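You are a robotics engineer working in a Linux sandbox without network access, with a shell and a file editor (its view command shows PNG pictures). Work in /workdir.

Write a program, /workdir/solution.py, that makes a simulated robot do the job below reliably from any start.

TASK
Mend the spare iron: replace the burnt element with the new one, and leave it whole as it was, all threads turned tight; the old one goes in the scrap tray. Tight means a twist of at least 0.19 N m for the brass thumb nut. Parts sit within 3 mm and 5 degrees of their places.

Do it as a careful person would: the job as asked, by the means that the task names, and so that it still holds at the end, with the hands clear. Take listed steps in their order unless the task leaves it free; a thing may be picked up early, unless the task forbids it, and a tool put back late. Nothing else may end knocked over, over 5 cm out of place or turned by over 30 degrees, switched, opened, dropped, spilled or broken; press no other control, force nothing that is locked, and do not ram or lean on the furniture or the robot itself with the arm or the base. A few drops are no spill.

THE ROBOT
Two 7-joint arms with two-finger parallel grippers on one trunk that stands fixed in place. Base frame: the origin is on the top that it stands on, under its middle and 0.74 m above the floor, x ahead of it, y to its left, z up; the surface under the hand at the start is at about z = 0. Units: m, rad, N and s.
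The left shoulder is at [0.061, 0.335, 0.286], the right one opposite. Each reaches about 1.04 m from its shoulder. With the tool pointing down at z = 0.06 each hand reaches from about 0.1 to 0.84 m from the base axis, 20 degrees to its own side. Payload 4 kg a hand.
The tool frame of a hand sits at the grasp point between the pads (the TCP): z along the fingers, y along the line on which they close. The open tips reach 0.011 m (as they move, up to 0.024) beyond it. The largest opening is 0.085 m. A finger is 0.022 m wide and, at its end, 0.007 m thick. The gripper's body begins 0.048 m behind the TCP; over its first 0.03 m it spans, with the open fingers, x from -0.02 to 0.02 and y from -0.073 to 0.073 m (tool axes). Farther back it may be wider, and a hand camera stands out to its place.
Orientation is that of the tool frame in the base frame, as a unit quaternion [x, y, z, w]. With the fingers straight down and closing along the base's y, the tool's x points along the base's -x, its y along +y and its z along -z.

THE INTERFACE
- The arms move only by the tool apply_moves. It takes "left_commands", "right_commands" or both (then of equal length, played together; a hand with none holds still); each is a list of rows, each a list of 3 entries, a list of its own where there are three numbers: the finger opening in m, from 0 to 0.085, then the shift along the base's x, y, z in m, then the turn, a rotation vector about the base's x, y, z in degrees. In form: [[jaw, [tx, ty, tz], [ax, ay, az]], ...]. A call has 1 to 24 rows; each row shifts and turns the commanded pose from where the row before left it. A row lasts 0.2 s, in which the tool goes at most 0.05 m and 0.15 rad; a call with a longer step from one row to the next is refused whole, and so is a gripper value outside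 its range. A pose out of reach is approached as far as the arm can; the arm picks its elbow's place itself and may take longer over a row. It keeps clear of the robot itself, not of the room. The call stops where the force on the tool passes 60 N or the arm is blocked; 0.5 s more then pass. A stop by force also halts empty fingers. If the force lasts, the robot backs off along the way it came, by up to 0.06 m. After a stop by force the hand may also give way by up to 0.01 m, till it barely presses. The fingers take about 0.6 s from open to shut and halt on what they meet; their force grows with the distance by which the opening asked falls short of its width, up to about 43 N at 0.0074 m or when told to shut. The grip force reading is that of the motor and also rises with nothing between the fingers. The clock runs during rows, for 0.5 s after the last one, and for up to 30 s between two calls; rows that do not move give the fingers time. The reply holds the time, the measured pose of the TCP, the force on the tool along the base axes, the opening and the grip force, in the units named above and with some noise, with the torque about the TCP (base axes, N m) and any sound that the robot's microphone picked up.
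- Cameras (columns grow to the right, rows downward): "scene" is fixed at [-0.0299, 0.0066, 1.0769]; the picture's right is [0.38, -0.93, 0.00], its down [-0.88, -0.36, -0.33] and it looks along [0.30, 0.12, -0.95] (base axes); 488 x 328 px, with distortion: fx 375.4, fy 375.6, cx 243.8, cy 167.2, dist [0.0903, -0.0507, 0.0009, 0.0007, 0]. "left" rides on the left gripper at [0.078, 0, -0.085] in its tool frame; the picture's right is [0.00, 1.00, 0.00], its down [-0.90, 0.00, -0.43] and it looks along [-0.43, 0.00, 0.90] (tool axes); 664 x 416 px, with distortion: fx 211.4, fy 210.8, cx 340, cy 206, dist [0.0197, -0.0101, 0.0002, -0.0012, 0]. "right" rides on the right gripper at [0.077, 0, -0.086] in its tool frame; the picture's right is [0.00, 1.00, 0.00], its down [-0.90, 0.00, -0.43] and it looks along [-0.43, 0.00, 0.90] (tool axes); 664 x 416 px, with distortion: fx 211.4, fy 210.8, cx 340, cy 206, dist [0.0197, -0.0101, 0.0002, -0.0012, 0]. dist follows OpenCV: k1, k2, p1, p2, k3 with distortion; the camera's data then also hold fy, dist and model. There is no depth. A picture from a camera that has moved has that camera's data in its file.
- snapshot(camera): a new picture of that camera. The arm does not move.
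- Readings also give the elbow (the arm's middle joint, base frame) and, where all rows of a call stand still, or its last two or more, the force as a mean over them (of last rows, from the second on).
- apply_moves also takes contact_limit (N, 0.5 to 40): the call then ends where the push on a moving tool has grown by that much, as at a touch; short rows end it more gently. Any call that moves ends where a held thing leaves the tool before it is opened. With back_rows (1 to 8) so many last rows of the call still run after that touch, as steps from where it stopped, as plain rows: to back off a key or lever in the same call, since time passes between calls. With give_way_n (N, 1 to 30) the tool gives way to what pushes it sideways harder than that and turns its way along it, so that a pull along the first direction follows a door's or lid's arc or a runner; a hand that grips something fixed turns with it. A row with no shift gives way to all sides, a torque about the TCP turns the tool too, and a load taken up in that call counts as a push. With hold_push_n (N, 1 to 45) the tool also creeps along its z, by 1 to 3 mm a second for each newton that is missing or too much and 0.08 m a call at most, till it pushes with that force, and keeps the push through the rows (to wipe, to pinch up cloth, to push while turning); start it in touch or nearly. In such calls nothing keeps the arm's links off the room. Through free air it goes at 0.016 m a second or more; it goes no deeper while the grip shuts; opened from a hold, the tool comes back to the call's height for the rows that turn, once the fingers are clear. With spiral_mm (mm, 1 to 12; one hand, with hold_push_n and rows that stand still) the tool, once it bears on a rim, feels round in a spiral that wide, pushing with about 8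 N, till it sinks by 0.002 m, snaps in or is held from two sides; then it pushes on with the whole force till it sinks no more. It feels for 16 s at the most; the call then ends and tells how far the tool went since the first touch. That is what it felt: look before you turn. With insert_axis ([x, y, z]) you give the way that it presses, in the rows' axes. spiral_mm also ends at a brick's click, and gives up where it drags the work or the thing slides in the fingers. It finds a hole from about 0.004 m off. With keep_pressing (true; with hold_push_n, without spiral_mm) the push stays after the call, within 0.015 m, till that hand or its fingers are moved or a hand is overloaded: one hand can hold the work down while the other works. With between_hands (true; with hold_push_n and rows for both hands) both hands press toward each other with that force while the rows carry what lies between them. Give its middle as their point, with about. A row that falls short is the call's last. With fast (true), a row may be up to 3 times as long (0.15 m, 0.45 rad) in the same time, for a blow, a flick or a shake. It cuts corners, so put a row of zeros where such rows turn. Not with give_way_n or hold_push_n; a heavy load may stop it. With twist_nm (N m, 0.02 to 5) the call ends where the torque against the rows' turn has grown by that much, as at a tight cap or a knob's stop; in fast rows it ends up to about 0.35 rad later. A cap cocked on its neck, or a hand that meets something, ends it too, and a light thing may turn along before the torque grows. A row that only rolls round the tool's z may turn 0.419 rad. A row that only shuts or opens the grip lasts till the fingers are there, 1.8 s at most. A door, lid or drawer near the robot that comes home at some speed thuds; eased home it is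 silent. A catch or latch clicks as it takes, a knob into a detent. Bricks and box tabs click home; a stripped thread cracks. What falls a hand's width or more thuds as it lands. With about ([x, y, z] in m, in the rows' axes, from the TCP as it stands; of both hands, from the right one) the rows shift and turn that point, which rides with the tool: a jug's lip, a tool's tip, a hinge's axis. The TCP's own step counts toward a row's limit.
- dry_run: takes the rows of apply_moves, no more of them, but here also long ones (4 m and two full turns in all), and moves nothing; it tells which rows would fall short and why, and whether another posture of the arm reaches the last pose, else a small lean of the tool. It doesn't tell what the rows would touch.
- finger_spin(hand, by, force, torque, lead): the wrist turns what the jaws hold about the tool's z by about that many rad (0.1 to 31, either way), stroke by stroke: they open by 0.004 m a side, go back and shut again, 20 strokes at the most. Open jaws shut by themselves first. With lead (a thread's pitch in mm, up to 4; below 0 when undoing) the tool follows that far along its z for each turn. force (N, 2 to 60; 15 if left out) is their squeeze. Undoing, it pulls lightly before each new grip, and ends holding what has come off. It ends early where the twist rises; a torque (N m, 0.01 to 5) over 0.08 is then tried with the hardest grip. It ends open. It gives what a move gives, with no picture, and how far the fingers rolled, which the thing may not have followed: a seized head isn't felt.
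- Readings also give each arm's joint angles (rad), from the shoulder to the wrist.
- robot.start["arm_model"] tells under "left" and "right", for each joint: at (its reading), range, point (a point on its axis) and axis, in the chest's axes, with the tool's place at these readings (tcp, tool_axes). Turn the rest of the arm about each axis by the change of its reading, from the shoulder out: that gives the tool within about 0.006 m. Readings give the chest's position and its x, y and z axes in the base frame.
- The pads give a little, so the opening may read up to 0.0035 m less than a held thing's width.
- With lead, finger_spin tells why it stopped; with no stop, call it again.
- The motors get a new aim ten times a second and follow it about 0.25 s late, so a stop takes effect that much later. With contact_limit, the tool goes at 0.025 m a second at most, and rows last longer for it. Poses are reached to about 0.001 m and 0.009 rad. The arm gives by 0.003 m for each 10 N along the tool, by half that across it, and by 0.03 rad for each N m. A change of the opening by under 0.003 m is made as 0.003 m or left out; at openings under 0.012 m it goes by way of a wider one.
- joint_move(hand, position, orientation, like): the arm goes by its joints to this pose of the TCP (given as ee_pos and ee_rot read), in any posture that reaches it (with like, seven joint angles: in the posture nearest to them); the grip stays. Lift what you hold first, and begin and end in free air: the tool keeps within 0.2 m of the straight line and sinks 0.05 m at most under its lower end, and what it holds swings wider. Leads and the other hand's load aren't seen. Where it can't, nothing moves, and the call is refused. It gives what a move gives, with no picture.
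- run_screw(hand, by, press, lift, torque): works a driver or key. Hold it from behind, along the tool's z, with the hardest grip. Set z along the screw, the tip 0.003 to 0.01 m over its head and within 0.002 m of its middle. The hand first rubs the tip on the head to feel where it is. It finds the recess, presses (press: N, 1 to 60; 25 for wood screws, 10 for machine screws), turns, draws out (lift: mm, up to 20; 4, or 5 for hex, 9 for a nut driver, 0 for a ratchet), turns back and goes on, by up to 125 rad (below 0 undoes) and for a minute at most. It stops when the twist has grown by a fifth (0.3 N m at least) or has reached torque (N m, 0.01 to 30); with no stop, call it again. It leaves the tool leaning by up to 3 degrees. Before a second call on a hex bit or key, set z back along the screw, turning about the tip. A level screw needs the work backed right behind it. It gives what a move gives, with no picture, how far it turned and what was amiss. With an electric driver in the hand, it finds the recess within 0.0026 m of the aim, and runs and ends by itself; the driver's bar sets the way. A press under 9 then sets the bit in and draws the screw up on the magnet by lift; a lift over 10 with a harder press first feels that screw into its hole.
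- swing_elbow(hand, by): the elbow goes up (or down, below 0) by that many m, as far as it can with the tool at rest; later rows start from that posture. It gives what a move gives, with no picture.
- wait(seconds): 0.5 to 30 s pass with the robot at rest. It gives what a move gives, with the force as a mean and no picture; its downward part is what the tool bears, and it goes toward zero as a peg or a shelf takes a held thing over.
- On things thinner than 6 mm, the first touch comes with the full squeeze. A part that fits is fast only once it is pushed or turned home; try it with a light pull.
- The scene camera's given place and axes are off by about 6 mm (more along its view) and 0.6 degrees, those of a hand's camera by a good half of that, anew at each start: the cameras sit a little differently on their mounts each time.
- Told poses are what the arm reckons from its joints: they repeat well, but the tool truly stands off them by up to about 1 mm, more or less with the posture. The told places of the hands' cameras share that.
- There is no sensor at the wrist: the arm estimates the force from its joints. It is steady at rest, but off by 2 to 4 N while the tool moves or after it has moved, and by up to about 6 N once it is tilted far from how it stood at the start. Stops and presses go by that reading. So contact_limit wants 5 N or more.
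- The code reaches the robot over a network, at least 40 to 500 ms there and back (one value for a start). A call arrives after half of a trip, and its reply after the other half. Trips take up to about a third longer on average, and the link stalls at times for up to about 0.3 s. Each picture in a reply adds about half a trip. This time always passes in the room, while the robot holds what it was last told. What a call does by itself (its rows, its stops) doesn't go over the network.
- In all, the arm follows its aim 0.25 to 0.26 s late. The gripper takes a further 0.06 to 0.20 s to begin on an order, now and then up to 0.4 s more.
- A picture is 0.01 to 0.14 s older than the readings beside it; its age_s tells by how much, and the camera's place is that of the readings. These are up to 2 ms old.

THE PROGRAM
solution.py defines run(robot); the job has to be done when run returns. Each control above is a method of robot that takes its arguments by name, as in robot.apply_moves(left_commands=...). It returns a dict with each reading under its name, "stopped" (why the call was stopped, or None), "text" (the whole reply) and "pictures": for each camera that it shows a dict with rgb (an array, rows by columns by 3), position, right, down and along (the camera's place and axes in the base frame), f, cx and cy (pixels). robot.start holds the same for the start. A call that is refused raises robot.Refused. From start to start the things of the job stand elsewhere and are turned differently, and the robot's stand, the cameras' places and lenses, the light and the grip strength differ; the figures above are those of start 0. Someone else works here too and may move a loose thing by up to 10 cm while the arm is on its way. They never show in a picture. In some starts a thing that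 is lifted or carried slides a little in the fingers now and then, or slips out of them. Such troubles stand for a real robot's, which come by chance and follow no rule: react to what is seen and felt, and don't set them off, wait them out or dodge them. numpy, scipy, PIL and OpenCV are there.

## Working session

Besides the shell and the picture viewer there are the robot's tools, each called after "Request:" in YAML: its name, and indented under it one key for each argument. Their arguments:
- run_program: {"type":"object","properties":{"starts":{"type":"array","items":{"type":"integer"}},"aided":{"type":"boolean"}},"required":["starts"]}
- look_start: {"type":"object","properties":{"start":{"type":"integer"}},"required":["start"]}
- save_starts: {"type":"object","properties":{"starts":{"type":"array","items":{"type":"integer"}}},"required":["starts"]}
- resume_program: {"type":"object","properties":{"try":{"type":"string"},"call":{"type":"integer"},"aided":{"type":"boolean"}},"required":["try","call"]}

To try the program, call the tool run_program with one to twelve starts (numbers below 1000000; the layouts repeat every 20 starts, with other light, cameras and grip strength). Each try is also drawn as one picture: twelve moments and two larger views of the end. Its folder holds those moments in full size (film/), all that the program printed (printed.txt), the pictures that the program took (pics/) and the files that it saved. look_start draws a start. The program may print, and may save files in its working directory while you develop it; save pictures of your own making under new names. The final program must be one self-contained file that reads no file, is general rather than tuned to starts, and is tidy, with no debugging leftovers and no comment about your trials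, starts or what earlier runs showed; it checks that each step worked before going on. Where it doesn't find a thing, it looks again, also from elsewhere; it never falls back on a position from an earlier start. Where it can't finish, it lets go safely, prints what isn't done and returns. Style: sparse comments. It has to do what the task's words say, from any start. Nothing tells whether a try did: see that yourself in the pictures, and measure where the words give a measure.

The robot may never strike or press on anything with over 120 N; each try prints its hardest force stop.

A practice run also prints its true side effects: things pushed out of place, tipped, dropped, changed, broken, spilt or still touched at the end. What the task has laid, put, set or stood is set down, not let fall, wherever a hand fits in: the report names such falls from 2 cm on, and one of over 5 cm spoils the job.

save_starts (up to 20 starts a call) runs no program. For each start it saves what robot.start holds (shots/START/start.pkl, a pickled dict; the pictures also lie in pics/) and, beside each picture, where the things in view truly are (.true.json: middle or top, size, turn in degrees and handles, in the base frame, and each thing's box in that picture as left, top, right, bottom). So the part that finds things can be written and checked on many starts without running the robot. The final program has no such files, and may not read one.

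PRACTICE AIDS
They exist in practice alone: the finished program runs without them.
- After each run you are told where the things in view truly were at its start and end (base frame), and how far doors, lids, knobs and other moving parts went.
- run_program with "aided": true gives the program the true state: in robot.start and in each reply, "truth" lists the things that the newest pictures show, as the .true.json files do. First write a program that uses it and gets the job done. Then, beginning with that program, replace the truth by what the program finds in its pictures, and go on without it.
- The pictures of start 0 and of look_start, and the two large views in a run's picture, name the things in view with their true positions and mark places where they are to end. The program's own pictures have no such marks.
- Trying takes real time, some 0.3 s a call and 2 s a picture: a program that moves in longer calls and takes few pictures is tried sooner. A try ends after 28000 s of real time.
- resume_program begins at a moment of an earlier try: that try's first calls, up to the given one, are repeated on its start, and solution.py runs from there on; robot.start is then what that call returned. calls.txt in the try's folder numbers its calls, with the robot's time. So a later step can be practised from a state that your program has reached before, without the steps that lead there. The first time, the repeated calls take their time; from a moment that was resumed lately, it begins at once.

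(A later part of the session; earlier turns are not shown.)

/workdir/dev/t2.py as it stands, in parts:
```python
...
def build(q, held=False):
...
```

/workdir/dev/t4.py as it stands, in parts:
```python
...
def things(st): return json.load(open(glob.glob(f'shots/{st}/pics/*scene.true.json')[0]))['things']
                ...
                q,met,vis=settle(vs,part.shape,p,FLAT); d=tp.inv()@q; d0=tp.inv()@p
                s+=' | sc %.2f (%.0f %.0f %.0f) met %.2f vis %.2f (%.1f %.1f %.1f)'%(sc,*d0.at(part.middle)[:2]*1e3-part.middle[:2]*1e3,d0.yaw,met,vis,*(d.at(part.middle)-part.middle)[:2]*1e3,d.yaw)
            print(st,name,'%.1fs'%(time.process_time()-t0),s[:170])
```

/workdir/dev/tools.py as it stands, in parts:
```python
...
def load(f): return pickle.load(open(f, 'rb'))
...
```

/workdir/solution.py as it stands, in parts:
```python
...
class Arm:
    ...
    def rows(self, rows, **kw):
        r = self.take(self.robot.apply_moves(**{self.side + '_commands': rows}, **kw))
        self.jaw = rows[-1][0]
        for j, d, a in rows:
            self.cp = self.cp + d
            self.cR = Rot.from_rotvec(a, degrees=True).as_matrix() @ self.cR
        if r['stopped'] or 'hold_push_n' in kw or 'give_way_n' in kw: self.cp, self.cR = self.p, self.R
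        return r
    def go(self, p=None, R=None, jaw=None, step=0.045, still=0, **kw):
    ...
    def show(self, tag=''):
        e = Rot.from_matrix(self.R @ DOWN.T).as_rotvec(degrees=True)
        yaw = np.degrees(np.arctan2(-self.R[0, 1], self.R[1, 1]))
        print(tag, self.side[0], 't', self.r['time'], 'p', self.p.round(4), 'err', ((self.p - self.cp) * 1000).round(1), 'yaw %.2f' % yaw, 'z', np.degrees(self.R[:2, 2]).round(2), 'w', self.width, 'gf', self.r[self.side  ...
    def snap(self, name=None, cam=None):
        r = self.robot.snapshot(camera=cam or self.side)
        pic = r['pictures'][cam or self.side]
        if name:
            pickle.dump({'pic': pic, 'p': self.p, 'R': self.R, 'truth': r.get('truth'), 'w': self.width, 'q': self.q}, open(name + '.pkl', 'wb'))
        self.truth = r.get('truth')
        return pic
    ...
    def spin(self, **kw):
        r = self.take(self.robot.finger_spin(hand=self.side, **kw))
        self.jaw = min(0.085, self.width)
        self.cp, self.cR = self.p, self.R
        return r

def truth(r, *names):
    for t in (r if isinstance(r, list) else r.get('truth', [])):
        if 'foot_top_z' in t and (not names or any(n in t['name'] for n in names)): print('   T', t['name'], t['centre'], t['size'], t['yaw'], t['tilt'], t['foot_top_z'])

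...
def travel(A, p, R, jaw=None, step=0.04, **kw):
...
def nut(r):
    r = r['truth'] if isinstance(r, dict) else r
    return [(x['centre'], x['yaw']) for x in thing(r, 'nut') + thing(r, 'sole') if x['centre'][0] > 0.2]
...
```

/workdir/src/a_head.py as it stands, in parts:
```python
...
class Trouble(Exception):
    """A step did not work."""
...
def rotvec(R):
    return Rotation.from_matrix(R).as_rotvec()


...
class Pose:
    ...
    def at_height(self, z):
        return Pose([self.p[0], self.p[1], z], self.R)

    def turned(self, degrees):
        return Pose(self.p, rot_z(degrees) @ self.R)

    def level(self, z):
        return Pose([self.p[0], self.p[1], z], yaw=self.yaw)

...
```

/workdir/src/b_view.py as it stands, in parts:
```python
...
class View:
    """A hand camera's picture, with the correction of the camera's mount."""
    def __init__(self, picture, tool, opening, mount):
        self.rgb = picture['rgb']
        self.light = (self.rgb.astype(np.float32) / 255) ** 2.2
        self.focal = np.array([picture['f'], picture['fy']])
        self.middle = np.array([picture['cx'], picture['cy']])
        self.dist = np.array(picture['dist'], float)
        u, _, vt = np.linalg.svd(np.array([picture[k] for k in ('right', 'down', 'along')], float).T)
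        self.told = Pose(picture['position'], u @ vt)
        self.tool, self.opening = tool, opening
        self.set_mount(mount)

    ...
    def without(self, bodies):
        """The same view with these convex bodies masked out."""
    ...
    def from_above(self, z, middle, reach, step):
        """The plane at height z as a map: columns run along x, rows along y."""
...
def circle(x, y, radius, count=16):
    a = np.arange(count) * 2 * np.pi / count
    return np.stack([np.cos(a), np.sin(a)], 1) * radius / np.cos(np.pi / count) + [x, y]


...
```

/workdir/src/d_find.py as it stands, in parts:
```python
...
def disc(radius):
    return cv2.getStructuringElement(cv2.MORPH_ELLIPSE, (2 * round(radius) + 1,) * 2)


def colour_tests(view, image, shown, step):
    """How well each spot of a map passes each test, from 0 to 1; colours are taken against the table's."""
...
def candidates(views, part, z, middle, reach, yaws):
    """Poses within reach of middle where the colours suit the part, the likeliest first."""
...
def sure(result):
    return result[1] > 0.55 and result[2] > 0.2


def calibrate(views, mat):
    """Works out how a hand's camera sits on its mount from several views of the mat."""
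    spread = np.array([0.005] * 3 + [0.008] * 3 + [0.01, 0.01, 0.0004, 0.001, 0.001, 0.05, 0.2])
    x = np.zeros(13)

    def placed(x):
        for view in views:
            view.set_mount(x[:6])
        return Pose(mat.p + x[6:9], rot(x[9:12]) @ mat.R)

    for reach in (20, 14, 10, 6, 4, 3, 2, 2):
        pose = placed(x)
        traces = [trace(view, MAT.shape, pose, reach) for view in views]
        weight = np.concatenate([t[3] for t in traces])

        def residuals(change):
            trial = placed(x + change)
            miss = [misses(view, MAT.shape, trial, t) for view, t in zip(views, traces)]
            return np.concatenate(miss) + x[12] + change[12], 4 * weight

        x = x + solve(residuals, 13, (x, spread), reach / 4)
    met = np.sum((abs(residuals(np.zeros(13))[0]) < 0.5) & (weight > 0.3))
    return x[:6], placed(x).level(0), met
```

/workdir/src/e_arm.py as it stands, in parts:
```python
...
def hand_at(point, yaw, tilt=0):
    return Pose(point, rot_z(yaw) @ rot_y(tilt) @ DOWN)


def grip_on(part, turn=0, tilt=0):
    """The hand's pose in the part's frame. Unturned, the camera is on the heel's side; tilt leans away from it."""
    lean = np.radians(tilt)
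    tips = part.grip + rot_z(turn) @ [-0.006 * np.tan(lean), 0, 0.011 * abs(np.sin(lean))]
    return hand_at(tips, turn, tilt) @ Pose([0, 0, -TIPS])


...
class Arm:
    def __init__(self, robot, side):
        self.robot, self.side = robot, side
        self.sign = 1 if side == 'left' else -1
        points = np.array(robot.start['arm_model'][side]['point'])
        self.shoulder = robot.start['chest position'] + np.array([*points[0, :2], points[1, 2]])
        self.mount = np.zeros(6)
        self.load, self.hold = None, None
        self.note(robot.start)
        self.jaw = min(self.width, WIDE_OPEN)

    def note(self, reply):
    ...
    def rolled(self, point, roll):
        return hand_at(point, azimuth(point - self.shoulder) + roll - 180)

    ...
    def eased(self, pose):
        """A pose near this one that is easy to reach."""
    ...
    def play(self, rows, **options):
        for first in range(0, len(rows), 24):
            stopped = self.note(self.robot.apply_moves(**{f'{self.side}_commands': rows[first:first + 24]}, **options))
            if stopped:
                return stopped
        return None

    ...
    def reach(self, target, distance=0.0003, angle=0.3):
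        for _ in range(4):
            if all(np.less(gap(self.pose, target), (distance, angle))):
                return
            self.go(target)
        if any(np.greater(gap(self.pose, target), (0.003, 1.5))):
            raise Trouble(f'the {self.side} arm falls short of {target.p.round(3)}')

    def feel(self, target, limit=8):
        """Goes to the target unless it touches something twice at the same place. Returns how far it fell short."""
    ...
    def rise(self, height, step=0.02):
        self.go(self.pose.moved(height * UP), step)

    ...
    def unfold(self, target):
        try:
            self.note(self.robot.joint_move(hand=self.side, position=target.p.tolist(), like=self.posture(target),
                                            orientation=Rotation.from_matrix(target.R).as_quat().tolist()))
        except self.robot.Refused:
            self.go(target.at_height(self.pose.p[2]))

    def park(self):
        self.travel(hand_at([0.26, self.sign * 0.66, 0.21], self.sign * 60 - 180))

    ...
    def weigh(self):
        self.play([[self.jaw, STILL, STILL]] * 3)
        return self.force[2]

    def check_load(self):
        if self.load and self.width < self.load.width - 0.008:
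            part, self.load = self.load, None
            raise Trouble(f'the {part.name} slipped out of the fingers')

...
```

```bash
cd /workdir; cat > src/f_bench.py <<'E'


# ---------------------------------------------------------------- the bench

LOOKOUTS = [(0.42, 0.33), (0.42, -0.33), (0.42, 0.1), (0.42, -0.1), (0.3, -0.6), (0.3, 0.6), (0.52, -0.45)]
MAP_MIDDLE, MAP_REACH, MAP_STEP = np.array([0.3, 0.0, 0.0]), 0.7, 0.002


def cell(points):
    """The rows and columns of points in the table's map."""
    index = ((np.asarray(points)[..., :2] - MAP_MIDDLE[:2] + MAP_REACH) / MAP_STEP).round().astype(int)
    index = index.clip(0, round(2 * MAP_REACH / MAP_STEP))
    return index[..., 1], index[..., 0]


def paint(image, points, value):
    cv2.fillConvexPoly(image, cv2.convexHull(np.stack(cell(points)[::-1], 1).astype(np.int32)), value)


def apart(part, a, b):
    """The farthest that a point of the part lies between two poses."""
    if part in NUTS:
        return np.linalg.norm(a.p - b.p)
    return np.linalg.norm(a.at(part.footprint) - b.at(part.footprint), axis=1).max()


class Bench:
    """Knows where things are, and moves them."""

    def __init__(self, robot):
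        self.arms = [Arm(robot, 'left'), Arm(robot, 'right')]
        self.busy = None
        self.where = {}
        self.iron = None
        self.table = None

    def use(self, arm):
        if self.busy not in (None, arm):
            self.busy.park()
        self.busy = arm
        return arm

    def lookouts(self, near):
        """Views of the table from one place after another, the nearest first."""
        for x, y in sorted(LOOKOUTS, key=lambda spot: np.hypot(*(near[:2] - spot))):
            arm = self.use(self.arms[0 if y > 0 else 1])
            arm.grip(WIDE_OPEN)
            arm.travel(arm.eased(hand_at([x, y, 0.23], 180)))
            yield arm.look()

    def survey(self):
        views = {}
        for arm in self.arms:
            arm.unfold(hand_at([0.42, arm.sign * 0.35, 0.26], 180))
            views[arm] = [arm.look()]
        self.busy = self.arms[0]
        seen = [view for own in views.values() for view in own]
        more = self.lookouts(MAP_MIDDLE)
        while not (found := candidates(seen, MAT, 0, MAP_MIDDLE, 0.35, range(0, 180, 4))):
            seen.append(next(more, None))
            if seen[-1] is None:
                raise Trouble('the mat is nowhere to be seen')
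        mat = found[0][0]
        for arm in self.arms[::-1]:
            mat = self.calibrate(self.use(arm), views[arm], mat)
        self.where[MAT] = mat
        tries = [settle(views[self.busy][1:], COVER.shape, mat @ Pose([0, 0, 0], yaw=yaw) @ Pose([-0.103, 0, COVER.seat]),
                        FLAT) for yaw in (0, 180)]
        cover = max(tries, key=lambda result: result[1])
        if cover[1] < 0.4:
            raise Trouble('the iron is not on its mat')
        self.iron = cover[0].level(SOLE_TOP)
        for part in (BURNT, PLATE, COVER, *NUTS):
            self.where[part] = self.home(part)
        seen = [view for own in views.values() for view in own]
        self.map_table(seen)
        for part in (TRAY, NEW):
            if not self.pick_out(part, seen[:1] + [views[self.arms[1]][0]]):
                self.search(part)
        self.map_table(seen)

    def calibrate(self, arm, views, mat):
        for _ in range(3):
            for shift, yaw, tilt in (((0, -0.02, 0.18), -90, 0), ((0.05, 0, 0.19), 180, 20), ((0, 0.03, 0.18), 95, 0)):
                arm.travel(arm.eased(hand_at(mat.p + shift, yaw, tilt)))
                views.append(arm.look())
            found = candidates(views[-3:], MAT, 0, mat.p, 0.15, range(0, 180, 2))
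            if found:
                mount, mat, met = calibrate(views, found[0][0])
                if met > 120:
                    arm.mount = mount
                    return mat
            del views[1:]
        raise Trouble(f'the {arm.side} camera does not make out the mat')

    def home(self, part):
        """The part's place on the iron."""
        hole = HOLES[NUTS.index(part)] if part in NUTS else HOLES[0]
        return (self.iron @ Pose(hole)).at_height(part.seat)

    def map_table(self, views):
        """Marks where the table is, bare or under the known things."""
        votes, count = 0, 0
        for view in views:
            view = view.without(body for part, pose in self.where.items() for body in part.at(pose, 0.008))
            image, shown, points = view.from_above(0, MAP_MIDDLE, MAP_REACH, MAP_STEP)
            shown &= np.linalg.norm(points - view.camera.p, axis=2) < 0.62
            votes = votes + shown * colour_tests(view, image, shown, MAP_STEP)['bare']
            count = count + shown
        table = (votes > 0.6 * count).astype(np.uint8)
        for part, pose in self.where.items():
            paint(table, part.at(pose, 0.03)[0], 1)
        table = cv2.morphologyEx(cv2.medianBlur(table, 3), cv2.MORPH_OPEN, disc(0.015 / MAP_STEP))
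        regions = cv2.connectedComponents(table)[1]
        self.table = (regions == regions[cell(self.where[MAT].p)]).astype(np.uint8)

    def pick_out(self, part, views):
        """Looks for the part all over these views."""
        twins = [pose.at(other.middle) for other, pose in self.where.items()
                 if other is not part and other.colour == part.colour and other.radius == part.radius]
        yaws = [0] if part in NUTS else range(0, 180 if part is TRAY else 360, 4)
        near_table = cv2.dilate(self.table, disc(0.06 / MAP_STEP))
        results = []
        for view in views:
            for pose, _ in candidates([view], part, 0, view.tool.p - [0.05, 0, 0], 0.33, yaws):
                middle = pose.at(part.middle)
                if near_table[cell(middle)] and all(np.hypot(*(middle - twin)[:2]) > part.radius / 3 for twin in twins):
                    results.append(settle([view], part.shape, pose, FLAT))
        results = [result for result in results if sure(result)]
        if results:
            self.where[part] = max(results, key=lambda result: result[1] + 0.2 * result[2])[0]
        return bool(results)

    def search(self, part):
        last = self.where.pop(part, Pose(MAP_MIDDLE))
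        for view in self.lookouts(last.at(part.middle)):
            if self.pick_out(part, [view]):
                return
        self.where[part] = last
        raise Trouble(f'the {part.name} is nowhere to be seen')

    def free_spot(self, part, arm, grip, wish):
        """The place nearest to the wish where the part and the hand have room."""
        low, tall = self.table.copy(), self.table.copy()
        for base in [np.zeros(3)] + [each.shoulder for each in self.arms]:
            for image in (low, tall):
                cv2.circle(image, [int(c) for c in cell(base)[::-1]], round(0.06 / MAP_STEP), 0, -1)
        for other, pose in self.where.items():
            if other is not part:
                paint(low, other.at(pose)[0], 0)
                for body in other.at(pose):
                    if body[:, 2].max() > 0.05:
                        paint(tall, body, 0)
        low, tall = (cv2.distanceTransform(image, cv2.DIST_L2, 5) * MAP_STEP for image in (low, tall))
        ticks = np.arange(-0.4, 0.4, 0.005)
        shifts = np.array([(x, y, 0) for x in ticks for y in ticks])
        shifts = shifts[np.argsort(np.linalg.norm(shifts, axis=1))]
        hand = wish @ grip
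        room = low[cell(wish.at(np.vstack([part.footprint[::2], part.footprint[::2] / 2])) + shifts[:, None])].min(1)
        room = (room > 0.015) & (low[cell(hand.p + shifts)] > 0.04) & (tall[cell(hand.p + shifts)] > 0.06)
        room &= tall[cell(hand.at([0.085, 0, -0.085]) + shifts)] > 0.04
        for shift in shifts[room]:
            if arm.comfort(hand.moved(shift), hand.moved(shift + 0.06 * UP)) > 0.4:
                return wish.moved(shift)
        raise Trouble(f'there is no room for the {part.name}')

    def plan(self, part, targets, turns=(0,), tilts=(0,)):
        """The arm, grip and target that make the easiest way from where the part lies."""
        def merit(option):
            arm, turn, tilt, target = option
            ends = [pose @ grip_on(part, turn, tilt) for pose in (self.where[part], target)]
            comfort = arm.comfort(*ends, *(end.moved(0.055 * UP) for end in ends))
            return (min(comfort, 0.5) + 0.1 * comfort - 0.012 * abs(tilt) - 0.02 * bool(turn) + 0.03 * (arm is self.busy)
                    - (comfort < 0.05))

        best = max(itertools.product(self.arms, turns, tilts, targets), key=merit)
        return (best[0], grip_on(part, *best[1:3]), best[3]) if merit(best) > -0.7 else None

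    def refit(self, part, views):
        """Brings the part's pose up to date. Returns how far it has moved, or None if it is not there."""
        before = self.where[part]
        result = settle(views, part.shape, before, FLAT)
        if result[1] < 0.7:
            loose = settle(views, part.shape, before, (6, 6, 6, 0.01, 0.01, 0.01) if part in NUTS else (6,) * 6)
            result = loose if loose[1] > result[1] + 0.15 else result
        if not sure(result):
            return None
        self.where[part] = result[0]
        return apart(part, before, result[0])

    def take(self, arm, part, grip):
        """Grips the part. Returns False if it has turned up somewhere else instead."""
        self.use(arm).grip(part.width + 0.022)
        for height in (0.05, 0.0):
            for _ in range(3):
                target = (self.where[part] @ grip).moved(height * UP)
                if height:
                    arm.travel(target)
                elif arm.feel(target) > 0.003:
                    arm.rise(0.05)
                    raise Trouble(f'something is in the way of the {part.name}')
                else:
                    arm.reach(target)
                view = arm.look()
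                moved = self.refit(part, [view])
                if moved is None or moved > 0.008:
                    arm.go(arm.pose.at_height(TRAVEL_HEIGHT))
                    if moved is None:
                        self.search(part)
                    return False
                if moved < (0.004 if height else 0.0008):
                    break
        arm.grip(0)
        if abs(arm.width - part.width) > 0.004:
            self.release(arm, part)
            raise Trouble(f'the fingers missed the {part.name}')
        view = arm.look()
        arm.load, arm.hold = part, arm.pose.inv() @ fit([view], part.held, self.where[part], FLAT)[0]
        return True

    def check_hold(self, arm):
        """Measures how the part sits in the fingers. Returns its pose."""
        arm.check_load()
        part = arm.load
        spread = (2, 2, 2, 0.5, 0.5, 0.01) if part in NUTS else FREE
        result = settle([arm.look()], part.held, arm.pose @ arm.hold, spread, 0.002)
        if not sure(result):
            raise Trouble(f'the {part.name} is not where the fingers should hold it')
        arm.hold = arm.pose.inv() @ result[0]
        self.where[part] = result[0]
        return result[0]

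    def lift(self, arm):
        """Lifts the load straight up, clear of the studs."""
        part = arm.load
        low = self.where[part].p[2]
        height = STUD_TOP + 0.012 - low if low > 0.015 else 0.04
        if arm.feel(arm.pose.moved(min(height, 0.012) * UP), 20) > 0.003:
            raise Trouble(f'the {part.name} is stuck')
        arm.rise(max(height - 0.012, 0.01), 0.008)
        self.check_hold(arm)

    def release(self, arm, part):
        if arm.load:
            self.where[part], arm.load = arm.pose @ arm.hold, None
        arm.grip(part.width + 0.014)
        arm.rise(0.05)

    def carry(self, arm, target, height):
        """Brings the load to this height over the target pose and measures the hold there."""
        arm.travel(self.hand_for(arm, target).moved(height * UP))
        self.check_hold(arm)

    @staticmethod
    def hand_for(arm, target):
        return target @ arm.hold.inv()

    def set_down(self, arm, target):
        part = arm.load
        self.carry(arm, target, 0.04)
        arm.reach(self.hand_for(arm, target).moved(0.012 * UP), 0.001)
        if arm.feel(self.hand_for(arm, target).moved(-0.0007 * UP)) > 0.004:
            arm.rise(0.04)
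            paint(self.table, part.at(target)[0], 0)
            raise Trouble(f'something lies where the {part.name} was to go')
        self.release(arm, part)
        self.where[part] = target
        if self.refit(part, [arm.look()]) is None:
            self.search(part)
E
cat > src/g_job.py <<'E'


# ---------------------------------------------------------------- the job

STROKE = 270
TILTS = range(-20, 31, 5)
TRIAL_SHIFTS = [(0, 0), (0, 0), (0, 1), (0, -1), (1, 0), (-1, 0), (1, 1), (-1, -1), (1, -1), (-1, 1)]


class Job(Bench):
    def steps(self):
        return [('look over the bench', self.survey, ()),
                *((f'take the {nut.name} off', self.unscrew, (nut,)) for nut in NUTS),
                *((f'take the {part.name} off', self.take_off, (part,)) for part in (COVER, PLATE)),
                ('put the burnt element in the scrap tray', self.scrap, ()),
                *((f'fit the {part.name}', self.put_on, (part,)) for part in (NEW, PLATE, COVER)),
                *((f'screw the {nut.name} on tight', self.screw_on, (nut,)) for nut in NUTS)]

    def aside(self, part):
        """Where the part had best wait: the nuts before the iron, the large parts behind it."""
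        spot = {NUTS[0]: (0.02, -0.12), NUTS[1]: (0.16, -0.12), COVER: (-0.125, 0.15), PLATE: (0.135, 0.145)}
        return (self.iron @ Pose([*spot.get(part, (0.3, 0.0)), 0])).level(0)

    def fetch(self, part, targets):
        """Picks the part up in a way that suits one of the targets. Returns the arm and that target."""
        ways = ((0, 180), TILTS) if part in (BURNT, NEW) else ((0, 180), (0,))
        for _ in range(6):
            choice = self.plan(part, targets, *ways)
            direct = choice is not None
            if not direct:
                turns = (0, 90, 180, 270) if part in (BURNT, NEW) else (0, 180)
                choice = self.plan(part, [self.where[part]], turns, TILTS)
            if choice is None:
                raise Trouble(f'the {part.name} is out of reach')
            arm, grip, target = choice
            if self.take(arm, part, grip):
                self.lift(arm)
                if direct:
                    return arm, target
                self.put_aside(arm)
        raise Trouble(f'the {part.name} could not be picked up')

    def put_aside(self, arm):
        part = arm.load
        wish = self.aside(part)
        if part in NUTS:
            wish = arm.rolled(wish.p, 0) @ arm.hold
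        elif arm.comfort(arm.eased(self.hand_for(arm, wish))) < 0.4:
            wish = wish.turned(90)
        self.set_down(arm, self.free_spot(part, arm, arm.hold.inv(), wish.level(0)))

    def take_off(self, part):
        arm, _ = self.fetch(part, [self.aside(part)])
        self.put_aside(arm)

    def glance(self, arm, hand):
        """A view past the load of what lies under this pose of the hand."""
        arm.travel(arm.eased(hand.at_height(TRAVEL_HEIGHT).moved([0.13, 0, 0])))
        return arm.look().without(arm.load.at(arm.pose @ arm.hold, 0.004))

    def scrap(self):
        def places():
            return [self.where[TRAY].at_height(TRAY_FLOOR) @ Pose([0, 0, 0], yaw=yaw) @ Pose(-BURNT.middle)
                    for yaw in (0, 180)]

        if self.refit(TRAY, [next(self.lookouts(self.where[TRAY].p))]) is None:
            self.search(TRAY)
        arm, target = self.fetch(BURNT, places())
        view = self.glance(arm, self.hand_for(arm, target))
        if self.refit(TRAY, [view]) is None and not self.pick_out(TRAY, [view]):
            raise Trouble('the scrap tray has gone')
        self.set_down(arm, min(places(), key=lambda place: gap(place, target)[1]))
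        inside = self.where[TRAY].inv().at(self.where[BURNT].at(BURNT.footprint))
        if np.any(abs(inside).max(0) > (0.132, 0.0695, 0.01)):
            raise Trouble('the burnt element does not lie flat in the tray')

    def measure_iron(self, arm, grip, part):
        """Finds the soleplate with the camera that will guide the part onto it."""
        self.use(arm).grip(WIDE_OPEN)
        hand = hand_at(self.iron.at([0.09, 0, 0]), (self.iron @ grip).yaw)
        views = []
        for height in (0.17, 0.11):
            arm.travel(arm.eased(hand.at_height(height)))
            views.append(arm.look())
        self.fit_iron(views)

    def fit_iron(self, views):
        result = settle(views, SOLE, self.iron, FLAT)
        if not sure(result):
            mats = candidates(views, MAT, 0, self.where[MAT].p, 0.15, self.where[MAT].yaw + np.arange(-40, 41, 2))
            if mats:
                moved = mats[0][0] @ self.where[MAT].inv()
                result = settle(views, SOLE, moved @ self.iron, FLAT)
        if not sure(result):
            raise Trouble('the soleplate cannot be made out')
        moved = result[0] @ self.iron.inv()
        for part, pose in self.where.items():
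            if part is MAT or part is not TRAY and apart(part, pose, self.home(part)) < 0.005:
                self.where[part] = moved @ pose
        self.iron = result[0]

    def put_on(self, part):
        ways = ((0, 180), TILTS if part is NEW else (0,))
        choice = self.plan(part, [self.home(part)], *ways)
        if choice:
            self.measure_iron(*choice[:2], part)
        arm, _ = self.fetch(part, [self.home(part)])
        known = self.iron
        self.fit_iron([self.glance(arm, self.hand_for(arm, self.home(part)))])
        if choice and arm is choice[0] and apart(PLATE, known, self.iron) < 0.002:
            self.iron = known
        self.thread_on(arm, part)
        if arm.feel(self.hand_for(arm, self.home(part)).moved(-0.001 * UP), 12) > 0.004:
            raise Trouble(f'the {part.name} does not go down')
        self.release(arm, part)
        self.where[part] = self.home(part)
        pose, met, _ = settle([arm.look()], part.shape, self.home(part), FREE, 0.002)
        if met < 0.5 or apart(part, pose, self.home(part)) > 0.003:
            raise Trouble(f'the {part.name} does not sit in its place')

    def thread_on(self, arm, part):
        """Lowers the part until both studs are in its holes."""
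        tips = self.iron.at_height(STUD_TOP - part.entry)
        self.carry(arm, tips, 0.012 + part.entry)
        missed = np.array([True, True])
        for along, across in TRIAL_SHIFTS:
            heel, nose = 0.0012 * across * missed
            target = tips @ Pose([0.0012 * along, heel, 0], yaw=np.degrees((nose - heel) / HOLES[1, 0]))
            arm.reach(self.hand_for(arm, target).moved(0.005 * UP), 0.0005)
            self.check_hold(arm)
            for height in (0.003, 0.0015, 0.0005, -0.0007):
                arm.reach(self.hand_for(arm, target).moved(height * UP), 0.0004, 0.15)
            arm.feel(self.hand_for(arm, target).moved(-0.008 * UP), 6)
            missed = self.check_hold(arm).at(HOLES)[:, 2] > tips.p[2] - 0.004
            if not missed.any():
                return
            arm.rise(0.014, 0.005)
            self.check_hold(arm)
        raise Trouble(f'the {part.name} does not go onto the studs')

    def nut_arm(self, *points):
        return max(self.arms, key=lambda arm: arm.comfort(
            *(arm.rolled(point + height * UP, 0) for point in points for height in (TIPS, 0.08))) + 0.05 * (arm is self.busy))

    def over_nut(self, arm, nut, roll, height=0.0):
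        return arm.rolled(self.where[nut].p + (nut.grip[2] + TIPS + height) * UP, roll)

    def fit_nut(self, nut, views):
        result = settle(views, nut.shape, self.where[nut], (3, 3, 2, 0.01, 0.01, 0.01), 0.002)
        if not sure(result):
            raise Trouble(f'the {nut.name} is not on its stud')
        self.where[nut] = result[0]
        return result[0].p[2]

    def close_in(self, arm, nut, way):
        """Brings the open fingers round a nut on its stud. Returns a view of it."""
        self.use(arm).grip(nut.width + 0.012)
        views = []
        for roll in (-way * 40, -way * STROKE / 2):
            arm.travel(self.over_nut(arm, nut, roll, 0.06))
            views.append(arm.look())
        self.fit_nut(nut, views)
        if arm.feel(self.over_nut(arm, nut, -way * STROKE / 2)) > 0.003:
            arm.rise(0.05)
            raise Trouble(f'something is in the way of the {nut.name}')
        return views[0]

    def regrip(self, arm, nut, way, view):
        """Rolls the open hand back for a stroke and centres it on the nut. Returns the nut's height."""
        back = -way * STROKE / 2 - arm.roll(arm.pose)
        if abs(back) > 15:
            arm.spin(back)
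        height = self.fit_nut(nut, [view, arm.look()])
        arm.reach(self.over_nut(arm, nut, -way * STROKE / 2))
        return height

    def let_nut_go(self, arm, nut):
        arm.grip(nut.width + 0.01)
        return arm.look()

    def unscrew(self, nut):
        if np.hypot(*(self.where[nut].p - self.home(nut).p)[:2]) > 0.03:
            return
        arm = self.nut_arm(self.home(nut).p, self.aside(nut).p)
        view = self.close_in(arm, nut, 1)
        for stroke_count in range(20):
            height = self.regrip(arm, nut, 1, view)
            tight = height < nut.seat + 0.0015
            arm.grip(0 if tight else nut.width - 0.003)
            arm.spin(STROKE)
            if height > THREAD_TOP - 0.001 or stroke_count > 8:
                arm.grip(0)
                before, weight = arm.pose, arm.weigh()
                arm.rise(0.003)
                if weight - arm.weigh() < 4 and arm.pose.p[2] - before.p[2] > 0.002:
                    break
                arm.rise(-0.003)
            view = self.let_nut_go(arm, nut)
        else:
            raise Trouble(f'the {nut.name} does not come off')
        arm.load, arm.hold = nut, grip_on(nut).inv()
        self.lift(arm)
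        self.put_aside(arm)

    def start_nut(self, arm, nut):
        """Sets the held nut on its stud."""
        stud = self.home(nut).p
        for _ in range(4):
            target = (arm.rolled(stud, STROKE / 2) @ arm.hold).level(0)
            target.p = np.array([*stud[:2], STUD_TOP])
            self.carry(arm, target, 0.03)
            for height in (0.004, 0.001):
                arm.reach(self.hand_for(arm, target).moved(height * UP), 0.0004)
            arm.feel(self.hand_for(arm, target.at_height(THREAD_TOP - 0.0005)), 6)
            if self.check_hold(arm).p[2] > THREAD_TOP + 0.002:
                arm.play([[arm.jaw, STILL, STILL]] * 2, hold_push_n=6, spiral_mm=3)
            if self.check_hold(arm).p[2] < THREAD_TOP + 0.002:
                return
            arm.rise(0.02)
        raise Trouble(f'the {nut.name} does not go onto its stud')

    def screw_on(self, nut):
        if np.hypot(*(self.where[nut].p - self.home(nut).p)[:2]) < 0.005:
            arm = self.nut_arm(self.home(nut).p)
            view = self.close_in(arm, nut, -1)
        else:
            arm = self.fetch_nut(nut)
            self.start_nut(arm, nut)
            arm.spin(-STROKE)
            self.where[nut], arm.load = self.check_hold(arm).level(self.where[nut].p[2]), None
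            view = self.let_nut_go(arm, nut)
        last = np.inf
        for _ in range(20):
            height = self.regrip(arm, nut, -1, view)
            low = height < nut.seat + 0.0015
            if low and last - height < 0.0004 and self.tighten(arm, nut):
                return self.release(arm, nut)
            if arm.roll(arm.pose) > STROKE / 2 - 10:
                arm.grip(0 if low else nut.width - 0.003)
                if height > THREAD_TOP - 0.001:
                    arm.rise(-0.001)
                arm.spin(-STROKE)
            view, last = self.let_nut_go(arm, nut), height
        raise Trouble(f'the {nut.name} does not get tight')

    def tighten(self, arm, nut):
        """Turns the nut with the hardest grip. Returns whether it then resists the twist asked for."""
        arm.grip(0)
        arm.spin(-90)
        arm.grip(nut.width + 0.01)
        arm.reach(self.over_nut(arm, nut, 45))
        stopped = arm.note(arm.robot.finger_spin(hand=arm.side, by=1.0, torque=0.22, lead=1))
        return 'rose' in (stopped or '')

    def fetch_nut(self, nut):
        """Finds the stud, then picks up the nut with the same arm."""
        for _ in range(5):
            arm = self.use(self.nut_arm(self.home(nut).p, self.where[nut].p))
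            arm.grip(WIDE_OPEN)
            arm.travel(arm.eased(self.home(COVER) @ grip_on(COVER)).at_height(0.17))
            if self.refit(COVER, [arm.look()]) is None:
                raise Trouble('the cover cannot be made out')
            self.iron = self.where[COVER].level(SOLE_TOP)
            self.where[nut] = (self.over_nut(arm, nut, 0) @ grip_on(nut).inv()).level(self.where[nut].p[2])
            if self.take(arm, nut, grip_on(nut)):
                self.lift(arm)
                return arm
        raise Trouble(f'the {nut.name} could not be picked up')

    def free_hands(self):
        """Sets down whatever is held and takes the hand up."""
        arm = self.busy
        if arm is None:
            return
        if arm.load and arm.width > arm.load.width - 0.008:
            arm.go(arm.pose.at_height(max(arm.pose.p[2], TRAVEL_HEIGHT)), 0.01)
            self.put_aside(arm)
        arm.load = None
        arm.grip(max(arm.jaw, min(arm.width + 0.012, WIDE_OPEN)))
        arm.go(arm.pose.at_height(max(arm.pose.p[2], TRAVEL_HEIGHT)))


def run(robot):
    job = Job(robot)
    steps = job.steps()
    for index, (name, step, arguments) in enumerate(steps):
        if not attempt(job, name, step, arguments):
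            print('Not done:', '; '.join(name for name, _, _ in steps[index:]))
            break
    else:
        print('The iron is mended.')
    attempt(job, 'take the hands away', job.free_hands, ())


def attempt(job, name, step, arguments, tries=4):
    for count in range(tries):
        try:
            if count:
                job.free_hands()
            step(*arguments)
            return True
        except Trouble as trouble:
            print(f'Trying to {name}: {trouble}.')
    return False
E
cat > dev/tail.py <<'E'


# ======== development only
import pickle, sys, time, traceback, os
np.set_printoptions(suppress=True, linewidth=220, precision=4)
LOG = open('log.txt', 'w', buffering=1)
DEV = dict(calls=0, t=0.0, n=0, truth=None, depth=0, reply=None)
def log(*a): print('%4d %6.1f ' % (DEV['calls'], DEV['t']) + '  ' * DEV['depth'], *a, file=LOG)
def ps(p):
    if isinstance(p, Pose): return '(%.1f %.1f %.1f y%.2f t%.2f)' % (*p.p * 1000, p.yaw, p.tilt)
    if isinstance(p, Part): return p.name
    if isinstance(p, Arm): return p.side
    if isinstance(p, View): return 'v%s' % p.n
    if isinstance(p, (list, tuple)): return '[' + ' '.join(ps(x) for x in p[:6]) + ']'
    if isinstance(p, (float, np.floating)): return '%.4f' % p
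    if isinstance(p, Shape): return SHAPES.get(id(p), 'shape')
    return str(p)
PARTS = [MAT, TRAY, BURNT, NEW, PLATE, COVER, *NUTS]
SHAPES = {id(p.shape): p.name for p in PARTS}; SHAPES[id(COVER.held)] = 'cover held'; SHAPES[id(SOLE)] = 'sole'
class Proxy:
    def __init__(self, robot): self._r = robot; self.start = robot.start; self.Refused = robot.Refused
    def __getattr__(self, name):
        def call(**kw):
            DEV['calls'] += 1
            try: r = getattr(self._r, name)(**kw)
            except self.Refused as e: log('REFUSED', name, e); raise
            DEV['t'] = r.get('time', DEV['t']); DEV['truth'] = r.get('truth') or DEV['truth']; DEV['reply'] = r
            extra = [l for l in r.get('text', '').split('\n') if l and not l.startswith(('left_', 'right_', 'chest', 'time', 'pictures', 'truth'))]
            if name != 'snapshot' and (extra or name != 'apply_moves'): log('!!', name, {k: v for k, v in kw.items() if 'comm' not in k and k not in ('position', 'like', 'orientation')}, ' | '.join(extra)[:330])
            return r
        return call
_look = Arm.look
def look(self):
    picture = self.robot.snapshot(camera=self.side)['pictures'][self.side]
    v = View(picture, self.pose, self.width, self.mount); DEV['n'] += 1; v.n = DEV['n']
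    pic = dict(picture); pic['rgb'] = cv2.imencode('.png', picture['rgb'])[1]
    pickle.dump(dict(pic=pic, p=self.pose.p, R=self.pose.R, w=self.width, q=self.joints, side=self.side, mount=self.mount, truth=DEV['truth']), open('v%03d.pkl' % v.n, 'wb'))
    log('look', v.n, self.side, ps(self.pose), 'w %.4f' % self.width, 'F', self.force.round(1), 'q', self.joints.round(2))
    return v
Arm.look = look
def traced(owner, name, enter=True):
    f = getattr(owner, name) if owner else globals()[name]
    def g(*a, **k):
        args = ' '.join(ps(x) for x in (a[1:] if owner in (Bench, Job) else a))
        if enter: log(name, args)
        DEV['depth'] += 1
        try: r = f(*a, **k)
        finally: DEV['depth'] -= 1
        if not enter: log(name, args, '->', ps(r))
        return r
    if owner: setattr(owner, name, g)
    else: globals()[name] = g
for n in 'calibrate search take lift release set_down'.split(): traced(Bench, n)
for n in 'pick_out free_spot plan'.split(): traced(Bench, n, False)
for n in 'measure_iron thread_on start_nut put_aside free_hands tighten'.split(): traced(Job, n)
traced(Arm, 'feel', False); traced(Arm, 'weigh', False); traced(None, 'calibrate', False)
_settle = settle
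def settle(views, shape, pose, spread, nudge=0.004):
    r = _settle(views, shape, pose, spread, nudge); d = pose.inv() @ r[0]
    log('settle', ps(views), ps(shape), ps(r[0]), 'd', (d.p * 1e3).round(1), np.degrees(rotvec(d.R)).round(2), 'met %.2f vis %.2f' % r[1:])
    FITS.append(([v.n for v in views], ps(shape), r[0].p, r[0].R, r[1], r[2])); pickle.dump(FITS, open('fits.pkl', 'wb'))
    return r
FITS = []
def state(job):
    P = lambda p: (p.p.tolist(), p.R.tolist())
    return dict(where={p.name: P(v) for p, v in job.where.items()}, iron=P(job.iron), table=cv2.imencode('.png', job.table)[1].tobytes(), busy=job.arms.index(job.busy), mounts=[a.mount.tolist() for a in job.arms], jaws=[a.jaw for a in job.arms], calls=DEV['calls'])
_attempt = attempt
def attempt(job, name, step, arguments, tries=4):
    names = [s[0] for s in job.steps()]; k = names.index(name) if name in names else 99
    if k < FIRST or LAST < k < 99: return True
    if STATE and k == FIRST:
        P = lambda p: Pose(p[0], np.array(p[1]))
        job.where = {p: P(STATE['where'][p.name]) for p in PARTS if p.name in STATE['where']}; job.iron = P(STATE['iron'])
        job.table = cv2.imdecode(np.frombuffer(STATE['table'], np.uint8), 0); job.busy = job.arms[STATE['busy']]; DEV['calls'] = STATE['calls']
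        for a, m, j in zip(job.arms, STATE['mounts'], STATE['jaws']): a.mount, a.jaw = np.array(m), j
    if job.table is not None: pickle.dump(state(job), open('state%d.pkl' % k, 'wb'))
    log('=====', k, name)
    def logged(*a):
        try: step(*a)
        except Trouble as t: log('TROUBLE', t); raise
    ok = _attempt(job, name, logged, arguments, min(tries, TRIES))
    for t in DEV['truth'] or []:
        if 'foot_top_z' in t and 'leaflet' not in t['name']: log('   T', t['name'], t['centre'], t['yaw'], t['tilt'])
    if k == LAST or not ok: print('step', k, 'ok' if ok else 'FAILED', 't', DEV['t'], 'calls', DEV['calls'])
    return ok
_run = run
def run(robot):
    p = Proxy(robot)
    if STATE:
        p.start = dict(robot.start); p.start.update(robot.wait(seconds=0.5)); STATE['calls'] += 1
        p.start.setdefault('arm_model', ARM_MODEL)
    try: _run(p)
    except Exception: log(traceback.format_exc()); print(traceback.format_exc()[-900:])
E
cat > build.py <<'E'
"""python build.py final | dev [last=N] [tries=N] [resume=RUN:STEP]"""
import sys, glob, pickle
src = ''.join(open(f).read() for f in sorted(glob.glob('/workdir/src/*.py')))
if sys.argv[1] == 'dev':
    o = dict(a.split('=') for a in sys.argv[2:]); state, first = None, 0
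    if 'resume' in o:
        run, first = o['resume'].split(':'); d = glob.glob(f'/workdir/runs/{run}*')[0]
        state = pickle.load(open(f'{d}/state{first}.pkl', 'rb')); print(d, 'call', state['calls'])
    model = {k: {'point': v['point']} for k, v in pickle.load(open('/workdir/shots/0/start.pkl', 'rb'))['arm_model'].items()}
    src += open('/workdir/dev/tail.py').read() + f"FIRST, LAST, TRIES = {first}, {o.get('last', 10)}, {o.get('tries', 4)}\nSTATE = {state!r}\nARM_MODEL = {model!r}\n"
    if 'extra' in o: src += open(o['extra']).read()
compile(src, 'solution.py', 'exec'); open('/workdir/solution.py', 'w').write(src); print(src.count('\n'), 'lines')
E
python build.py dev last=0 tries=1
```

```text
1392 lines
```

Request:
run_program:
  starts: [0,2,7,8]
  aided: true

```text
start 0: the program ran to its end; ended at 69 s after 25 calls; force stops 0; side effects: none; picture: runs/018_start0/film.png
truly, at the start (base frame, m): new element middle [0.344, -0.241, 0.012], turned -9.0 degrees; iron cover middle [0.28, 0.072, 0.072], turned -90.0 degrees; brass thumb nut middle [0.28, 0.173, 0.064], turned -90.0 degrees; brass thumb nut middle [0.28, -0.008, 0.064], turned -90.0 degrees; scrap tray top [0.261, 0.416, 0.004], turned -71.0 degrees; iron leaflet middle [0.615, 0.121, 0.133], turned -92.0 degrees; scrap tray middle [0.261, 0.416, 0.014], turned -71.0 degrees; rubber service mat middle [0.28, 0.07, 0.005], turned -90.0 degrees; soleplate middle [0.28, 0.072, 0.038], turned -90.0 degrees
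truly, at the end (base frame, m): new element middle [0.344, -0.241, 0.012], turned -9.0 degrees; iron cover middle [0.28, 0.072, 0.072], turned -90.0 degrees; brass thumb nut middle [0.28, 0.173, 0.064], turned -90.0 degrees; brass thumb nut middle [0.28, -0.008, 0.064], turned -90.0 degrees; scrap tray top [0.261, 0.416, 0.004], turned -71.0 degrees; soleplate middle [0.28, 0.072, 0.038], turned -90.0 degrees; rubber service mat middle [0.28, 0.07, 0.005], turned -90.0 degrees; striped t-shirt middle [0.218, -0.661, 0.032], its own corners (two of the hem, then the upper outer ends) [[0.139, -0.665, 0.001], [0.211, -0.657, 0.001], [0.267, -0.759, 0.001], [0.163, -0.584, 0.001]], the middle of its top edge [0.302, -0.683, 0.005], 20% lying open; iron leaflet middle [0.615, 0.121, 0.133], turned -92.0 degrees; scrap tray middle [0.261, 0.416, 0.014], turned -71.0 degrees
step 0 ok t 59.2 calls 23
The iron is mended.

start 2: the program ran to its end; ended at 160 s after 75 calls; force stops 0; side effects: none; picture: runs/018_start2/film.png
truly, at the start (base frame, m): new element middle [0.224, -0.479, 0.012], turned -149.0 degrees; iron cover middle [0.23, -0.128, 0.072], turned -90.0 degrees; brass thumb nut middle [0.23, -0.027, 0.064], turned -90.0 degrees; brass thumb nut middle [0.23, -0.208, 0.064], turned -90.0 degrees; scrap tray top [0.266, 0.213, 0.004], turned -104.0 degrees; iron leaflet middle [0.574, -0.162, 0.133], turned -90.0 degrees; soleplate middle [0.23, -0.128, 0.038], turned -90.0 degrees; rubber service mat middle [0.23, -0.13, 0.005], turned -90.0 degrees
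truly, at the end (base frame, m): new element middle [0.224, -0.479, 0.012], turned -149.0 degrees; iron cover middle [0.23, -0.128, 0.072], turned -90.0 degrees; brass thumb nut middle [0.23, -0.027, 0.064], turned -90.0 degrees; brass thumb nut middle [0.23, -0.208, 0.064], turned -90.0 degrees; scrap tray top [0.266, 0.213, 0.004], turned -104.0 degrees; striped t-shirt middle [0.168, -0.861, 0.032], its own corners (two of the hem, then the upper outer ends) [[0.089, -0.865, 0.001], [0.161, -0.857, 0.001], [0.217, -0.959, 0.001], [0.113, -0.784, 0.001]], the middle of its top edge [0.252, -0.883, 0.005], 20% lying open
step 0 ok t 156.1 calls 73
The iron is mended.

start 7: the program ran to its end; ended at 67 s after 26 calls; force stops 0; side effects: none; picture: runs/018_start7/film.png
truly, at the start (base frame, m): new element middle [0.306, -0.262, 0.012], turned -12.0 degrees; iron cover middle [0.23, 0.022, 0.072], turned -90.0 degrees; brass thumb nut middle [0.23, 0.123, 0.064], turned -90.0 degrees; brass thumb nut middle [0.23, -0.058, 0.064], turned -90.0 degrees; scrap tray top [0.252, 0.375, 0.004], turned -107.0 degrees; iron leaflet middle [0.568, -0.008, 0.133], turned -91.0 degrees; scrap tray middle [0.252, 0.375, 0.014], turned -107.0 degrees; rubber service mat middle [0.23, 0.02, 0.005], turned -90.0 degrees; soleplate middle [0.23, 0.022, 0.038], turned -90.0 degrees
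truly, at the end (base frame, m): new element middle [0.306, -0.262, 0.012], turned -12.0 degrees; iron cover middle [0.23, 0.022, 0.072], turned -90.0 degrees; brass thumb nut middle [0.23, 0.123, 0.064], turned -90.0 degrees; brass thumb nut middle [0.23, -0.058, 0.064], turned -90.0 degrees; scrap tray top [0.252, 0.375, 0.004], turned -107.0 degrees; soleplate middle [0.23, 0.022, 0.038], turned -90.0 degrees; rubber service mat middle [0.23, 0.02, 0.005], turned -90.0 degrees; striped t-shirt middle [0.168, -0.711, 0.032], its own corners (two of the hem, then the upper outer ends) [[0.089, -0.715, 0.001], [0.161, -0.707, 0.001], [0.218, -0.809, 0.001], [0.114, -0.634, 0.001]], the middle of its top edge [0.252, -0.733, 0.005], 20% lying open; iron leaflet middle [0.568, -0.008, 0.133], turned -91.0 degrees; scrap tray middle [0.252, 0.375, 0.014], turned -107.0 degrees
step 0 ok t 57.8 calls 24
The iron is mended.

start 8: the program ran to its end; ended at 76 s after 30 calls; force stops 0; side effects: none; picture: runs/018_start8/film.png
truly, at the start (base frame, m): new element middle [0.273, -0.459, 0.012], turned -43.0 degrees; iron cover middle [0.23, -0.128, 0.072], turned -90.0 degrees; brass thumb nut middle [0.23, -0.027, 0.064], turned -90.0 degrees; brass thumb nut middle [0.23, -0.208, 0.064], turned -90.0 degrees; scrap tray top [0.233, 0.227, 0.004], turned -85.0 degrees; iron leaflet middle [0.574, -0.13, 0.133], turned -90.0 degrees; soleplate middle [0.23, -0.128, 0.038], turned -90.0 degrees; rubber service mat middle [0.23, -0.13, 0.005], turned -90.0 degrees; scrap tray middle [0.233, 0.227, 0.014], turned -85.0 degrees
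truly, at the end (base frame, m): new element middle [0.273, -0.459, 0.012], turned -43.0 degrees; iron cover middle [0.23, -0.128, 0.072], turned -90.0 degrees; brass thumb nut middle [0.23, -0.027, 0.064], turned -90.0 degrees; brass thumb nut middle [0.23, -0.208, 0.064], turned -90.0 degrees; scrap tray top [0.233, 0.227, 0.004], turned -85.0 degrees; striped t-shirt middle [0.168, -0.861, 0.032], its own corners (two of the hem, then the upper outer ends) [[0.089, -0.865, 0.001], [0.161, -0.857, 0.001], [0.218, -0.959, 0.001], [0.114, -0.784, 0.001]], the middle of its top edge [0.252, -0.883, 0.005], 20% lying open; iron leaflet middle [0.574, -0.13, 0.133], turned -90.0 degrees; scrap tray middle [0.233, 0.227, 0.014], turned -85.0 degrees; soleplate middle [0.23, -0.128, 0.038], turned -90.0 degrees; rubber service mat middle [0.23, -0.13, 0.005], turned -90.0 degrees
step 0 ok t 69.1 calls 28
The iron is mended.
```

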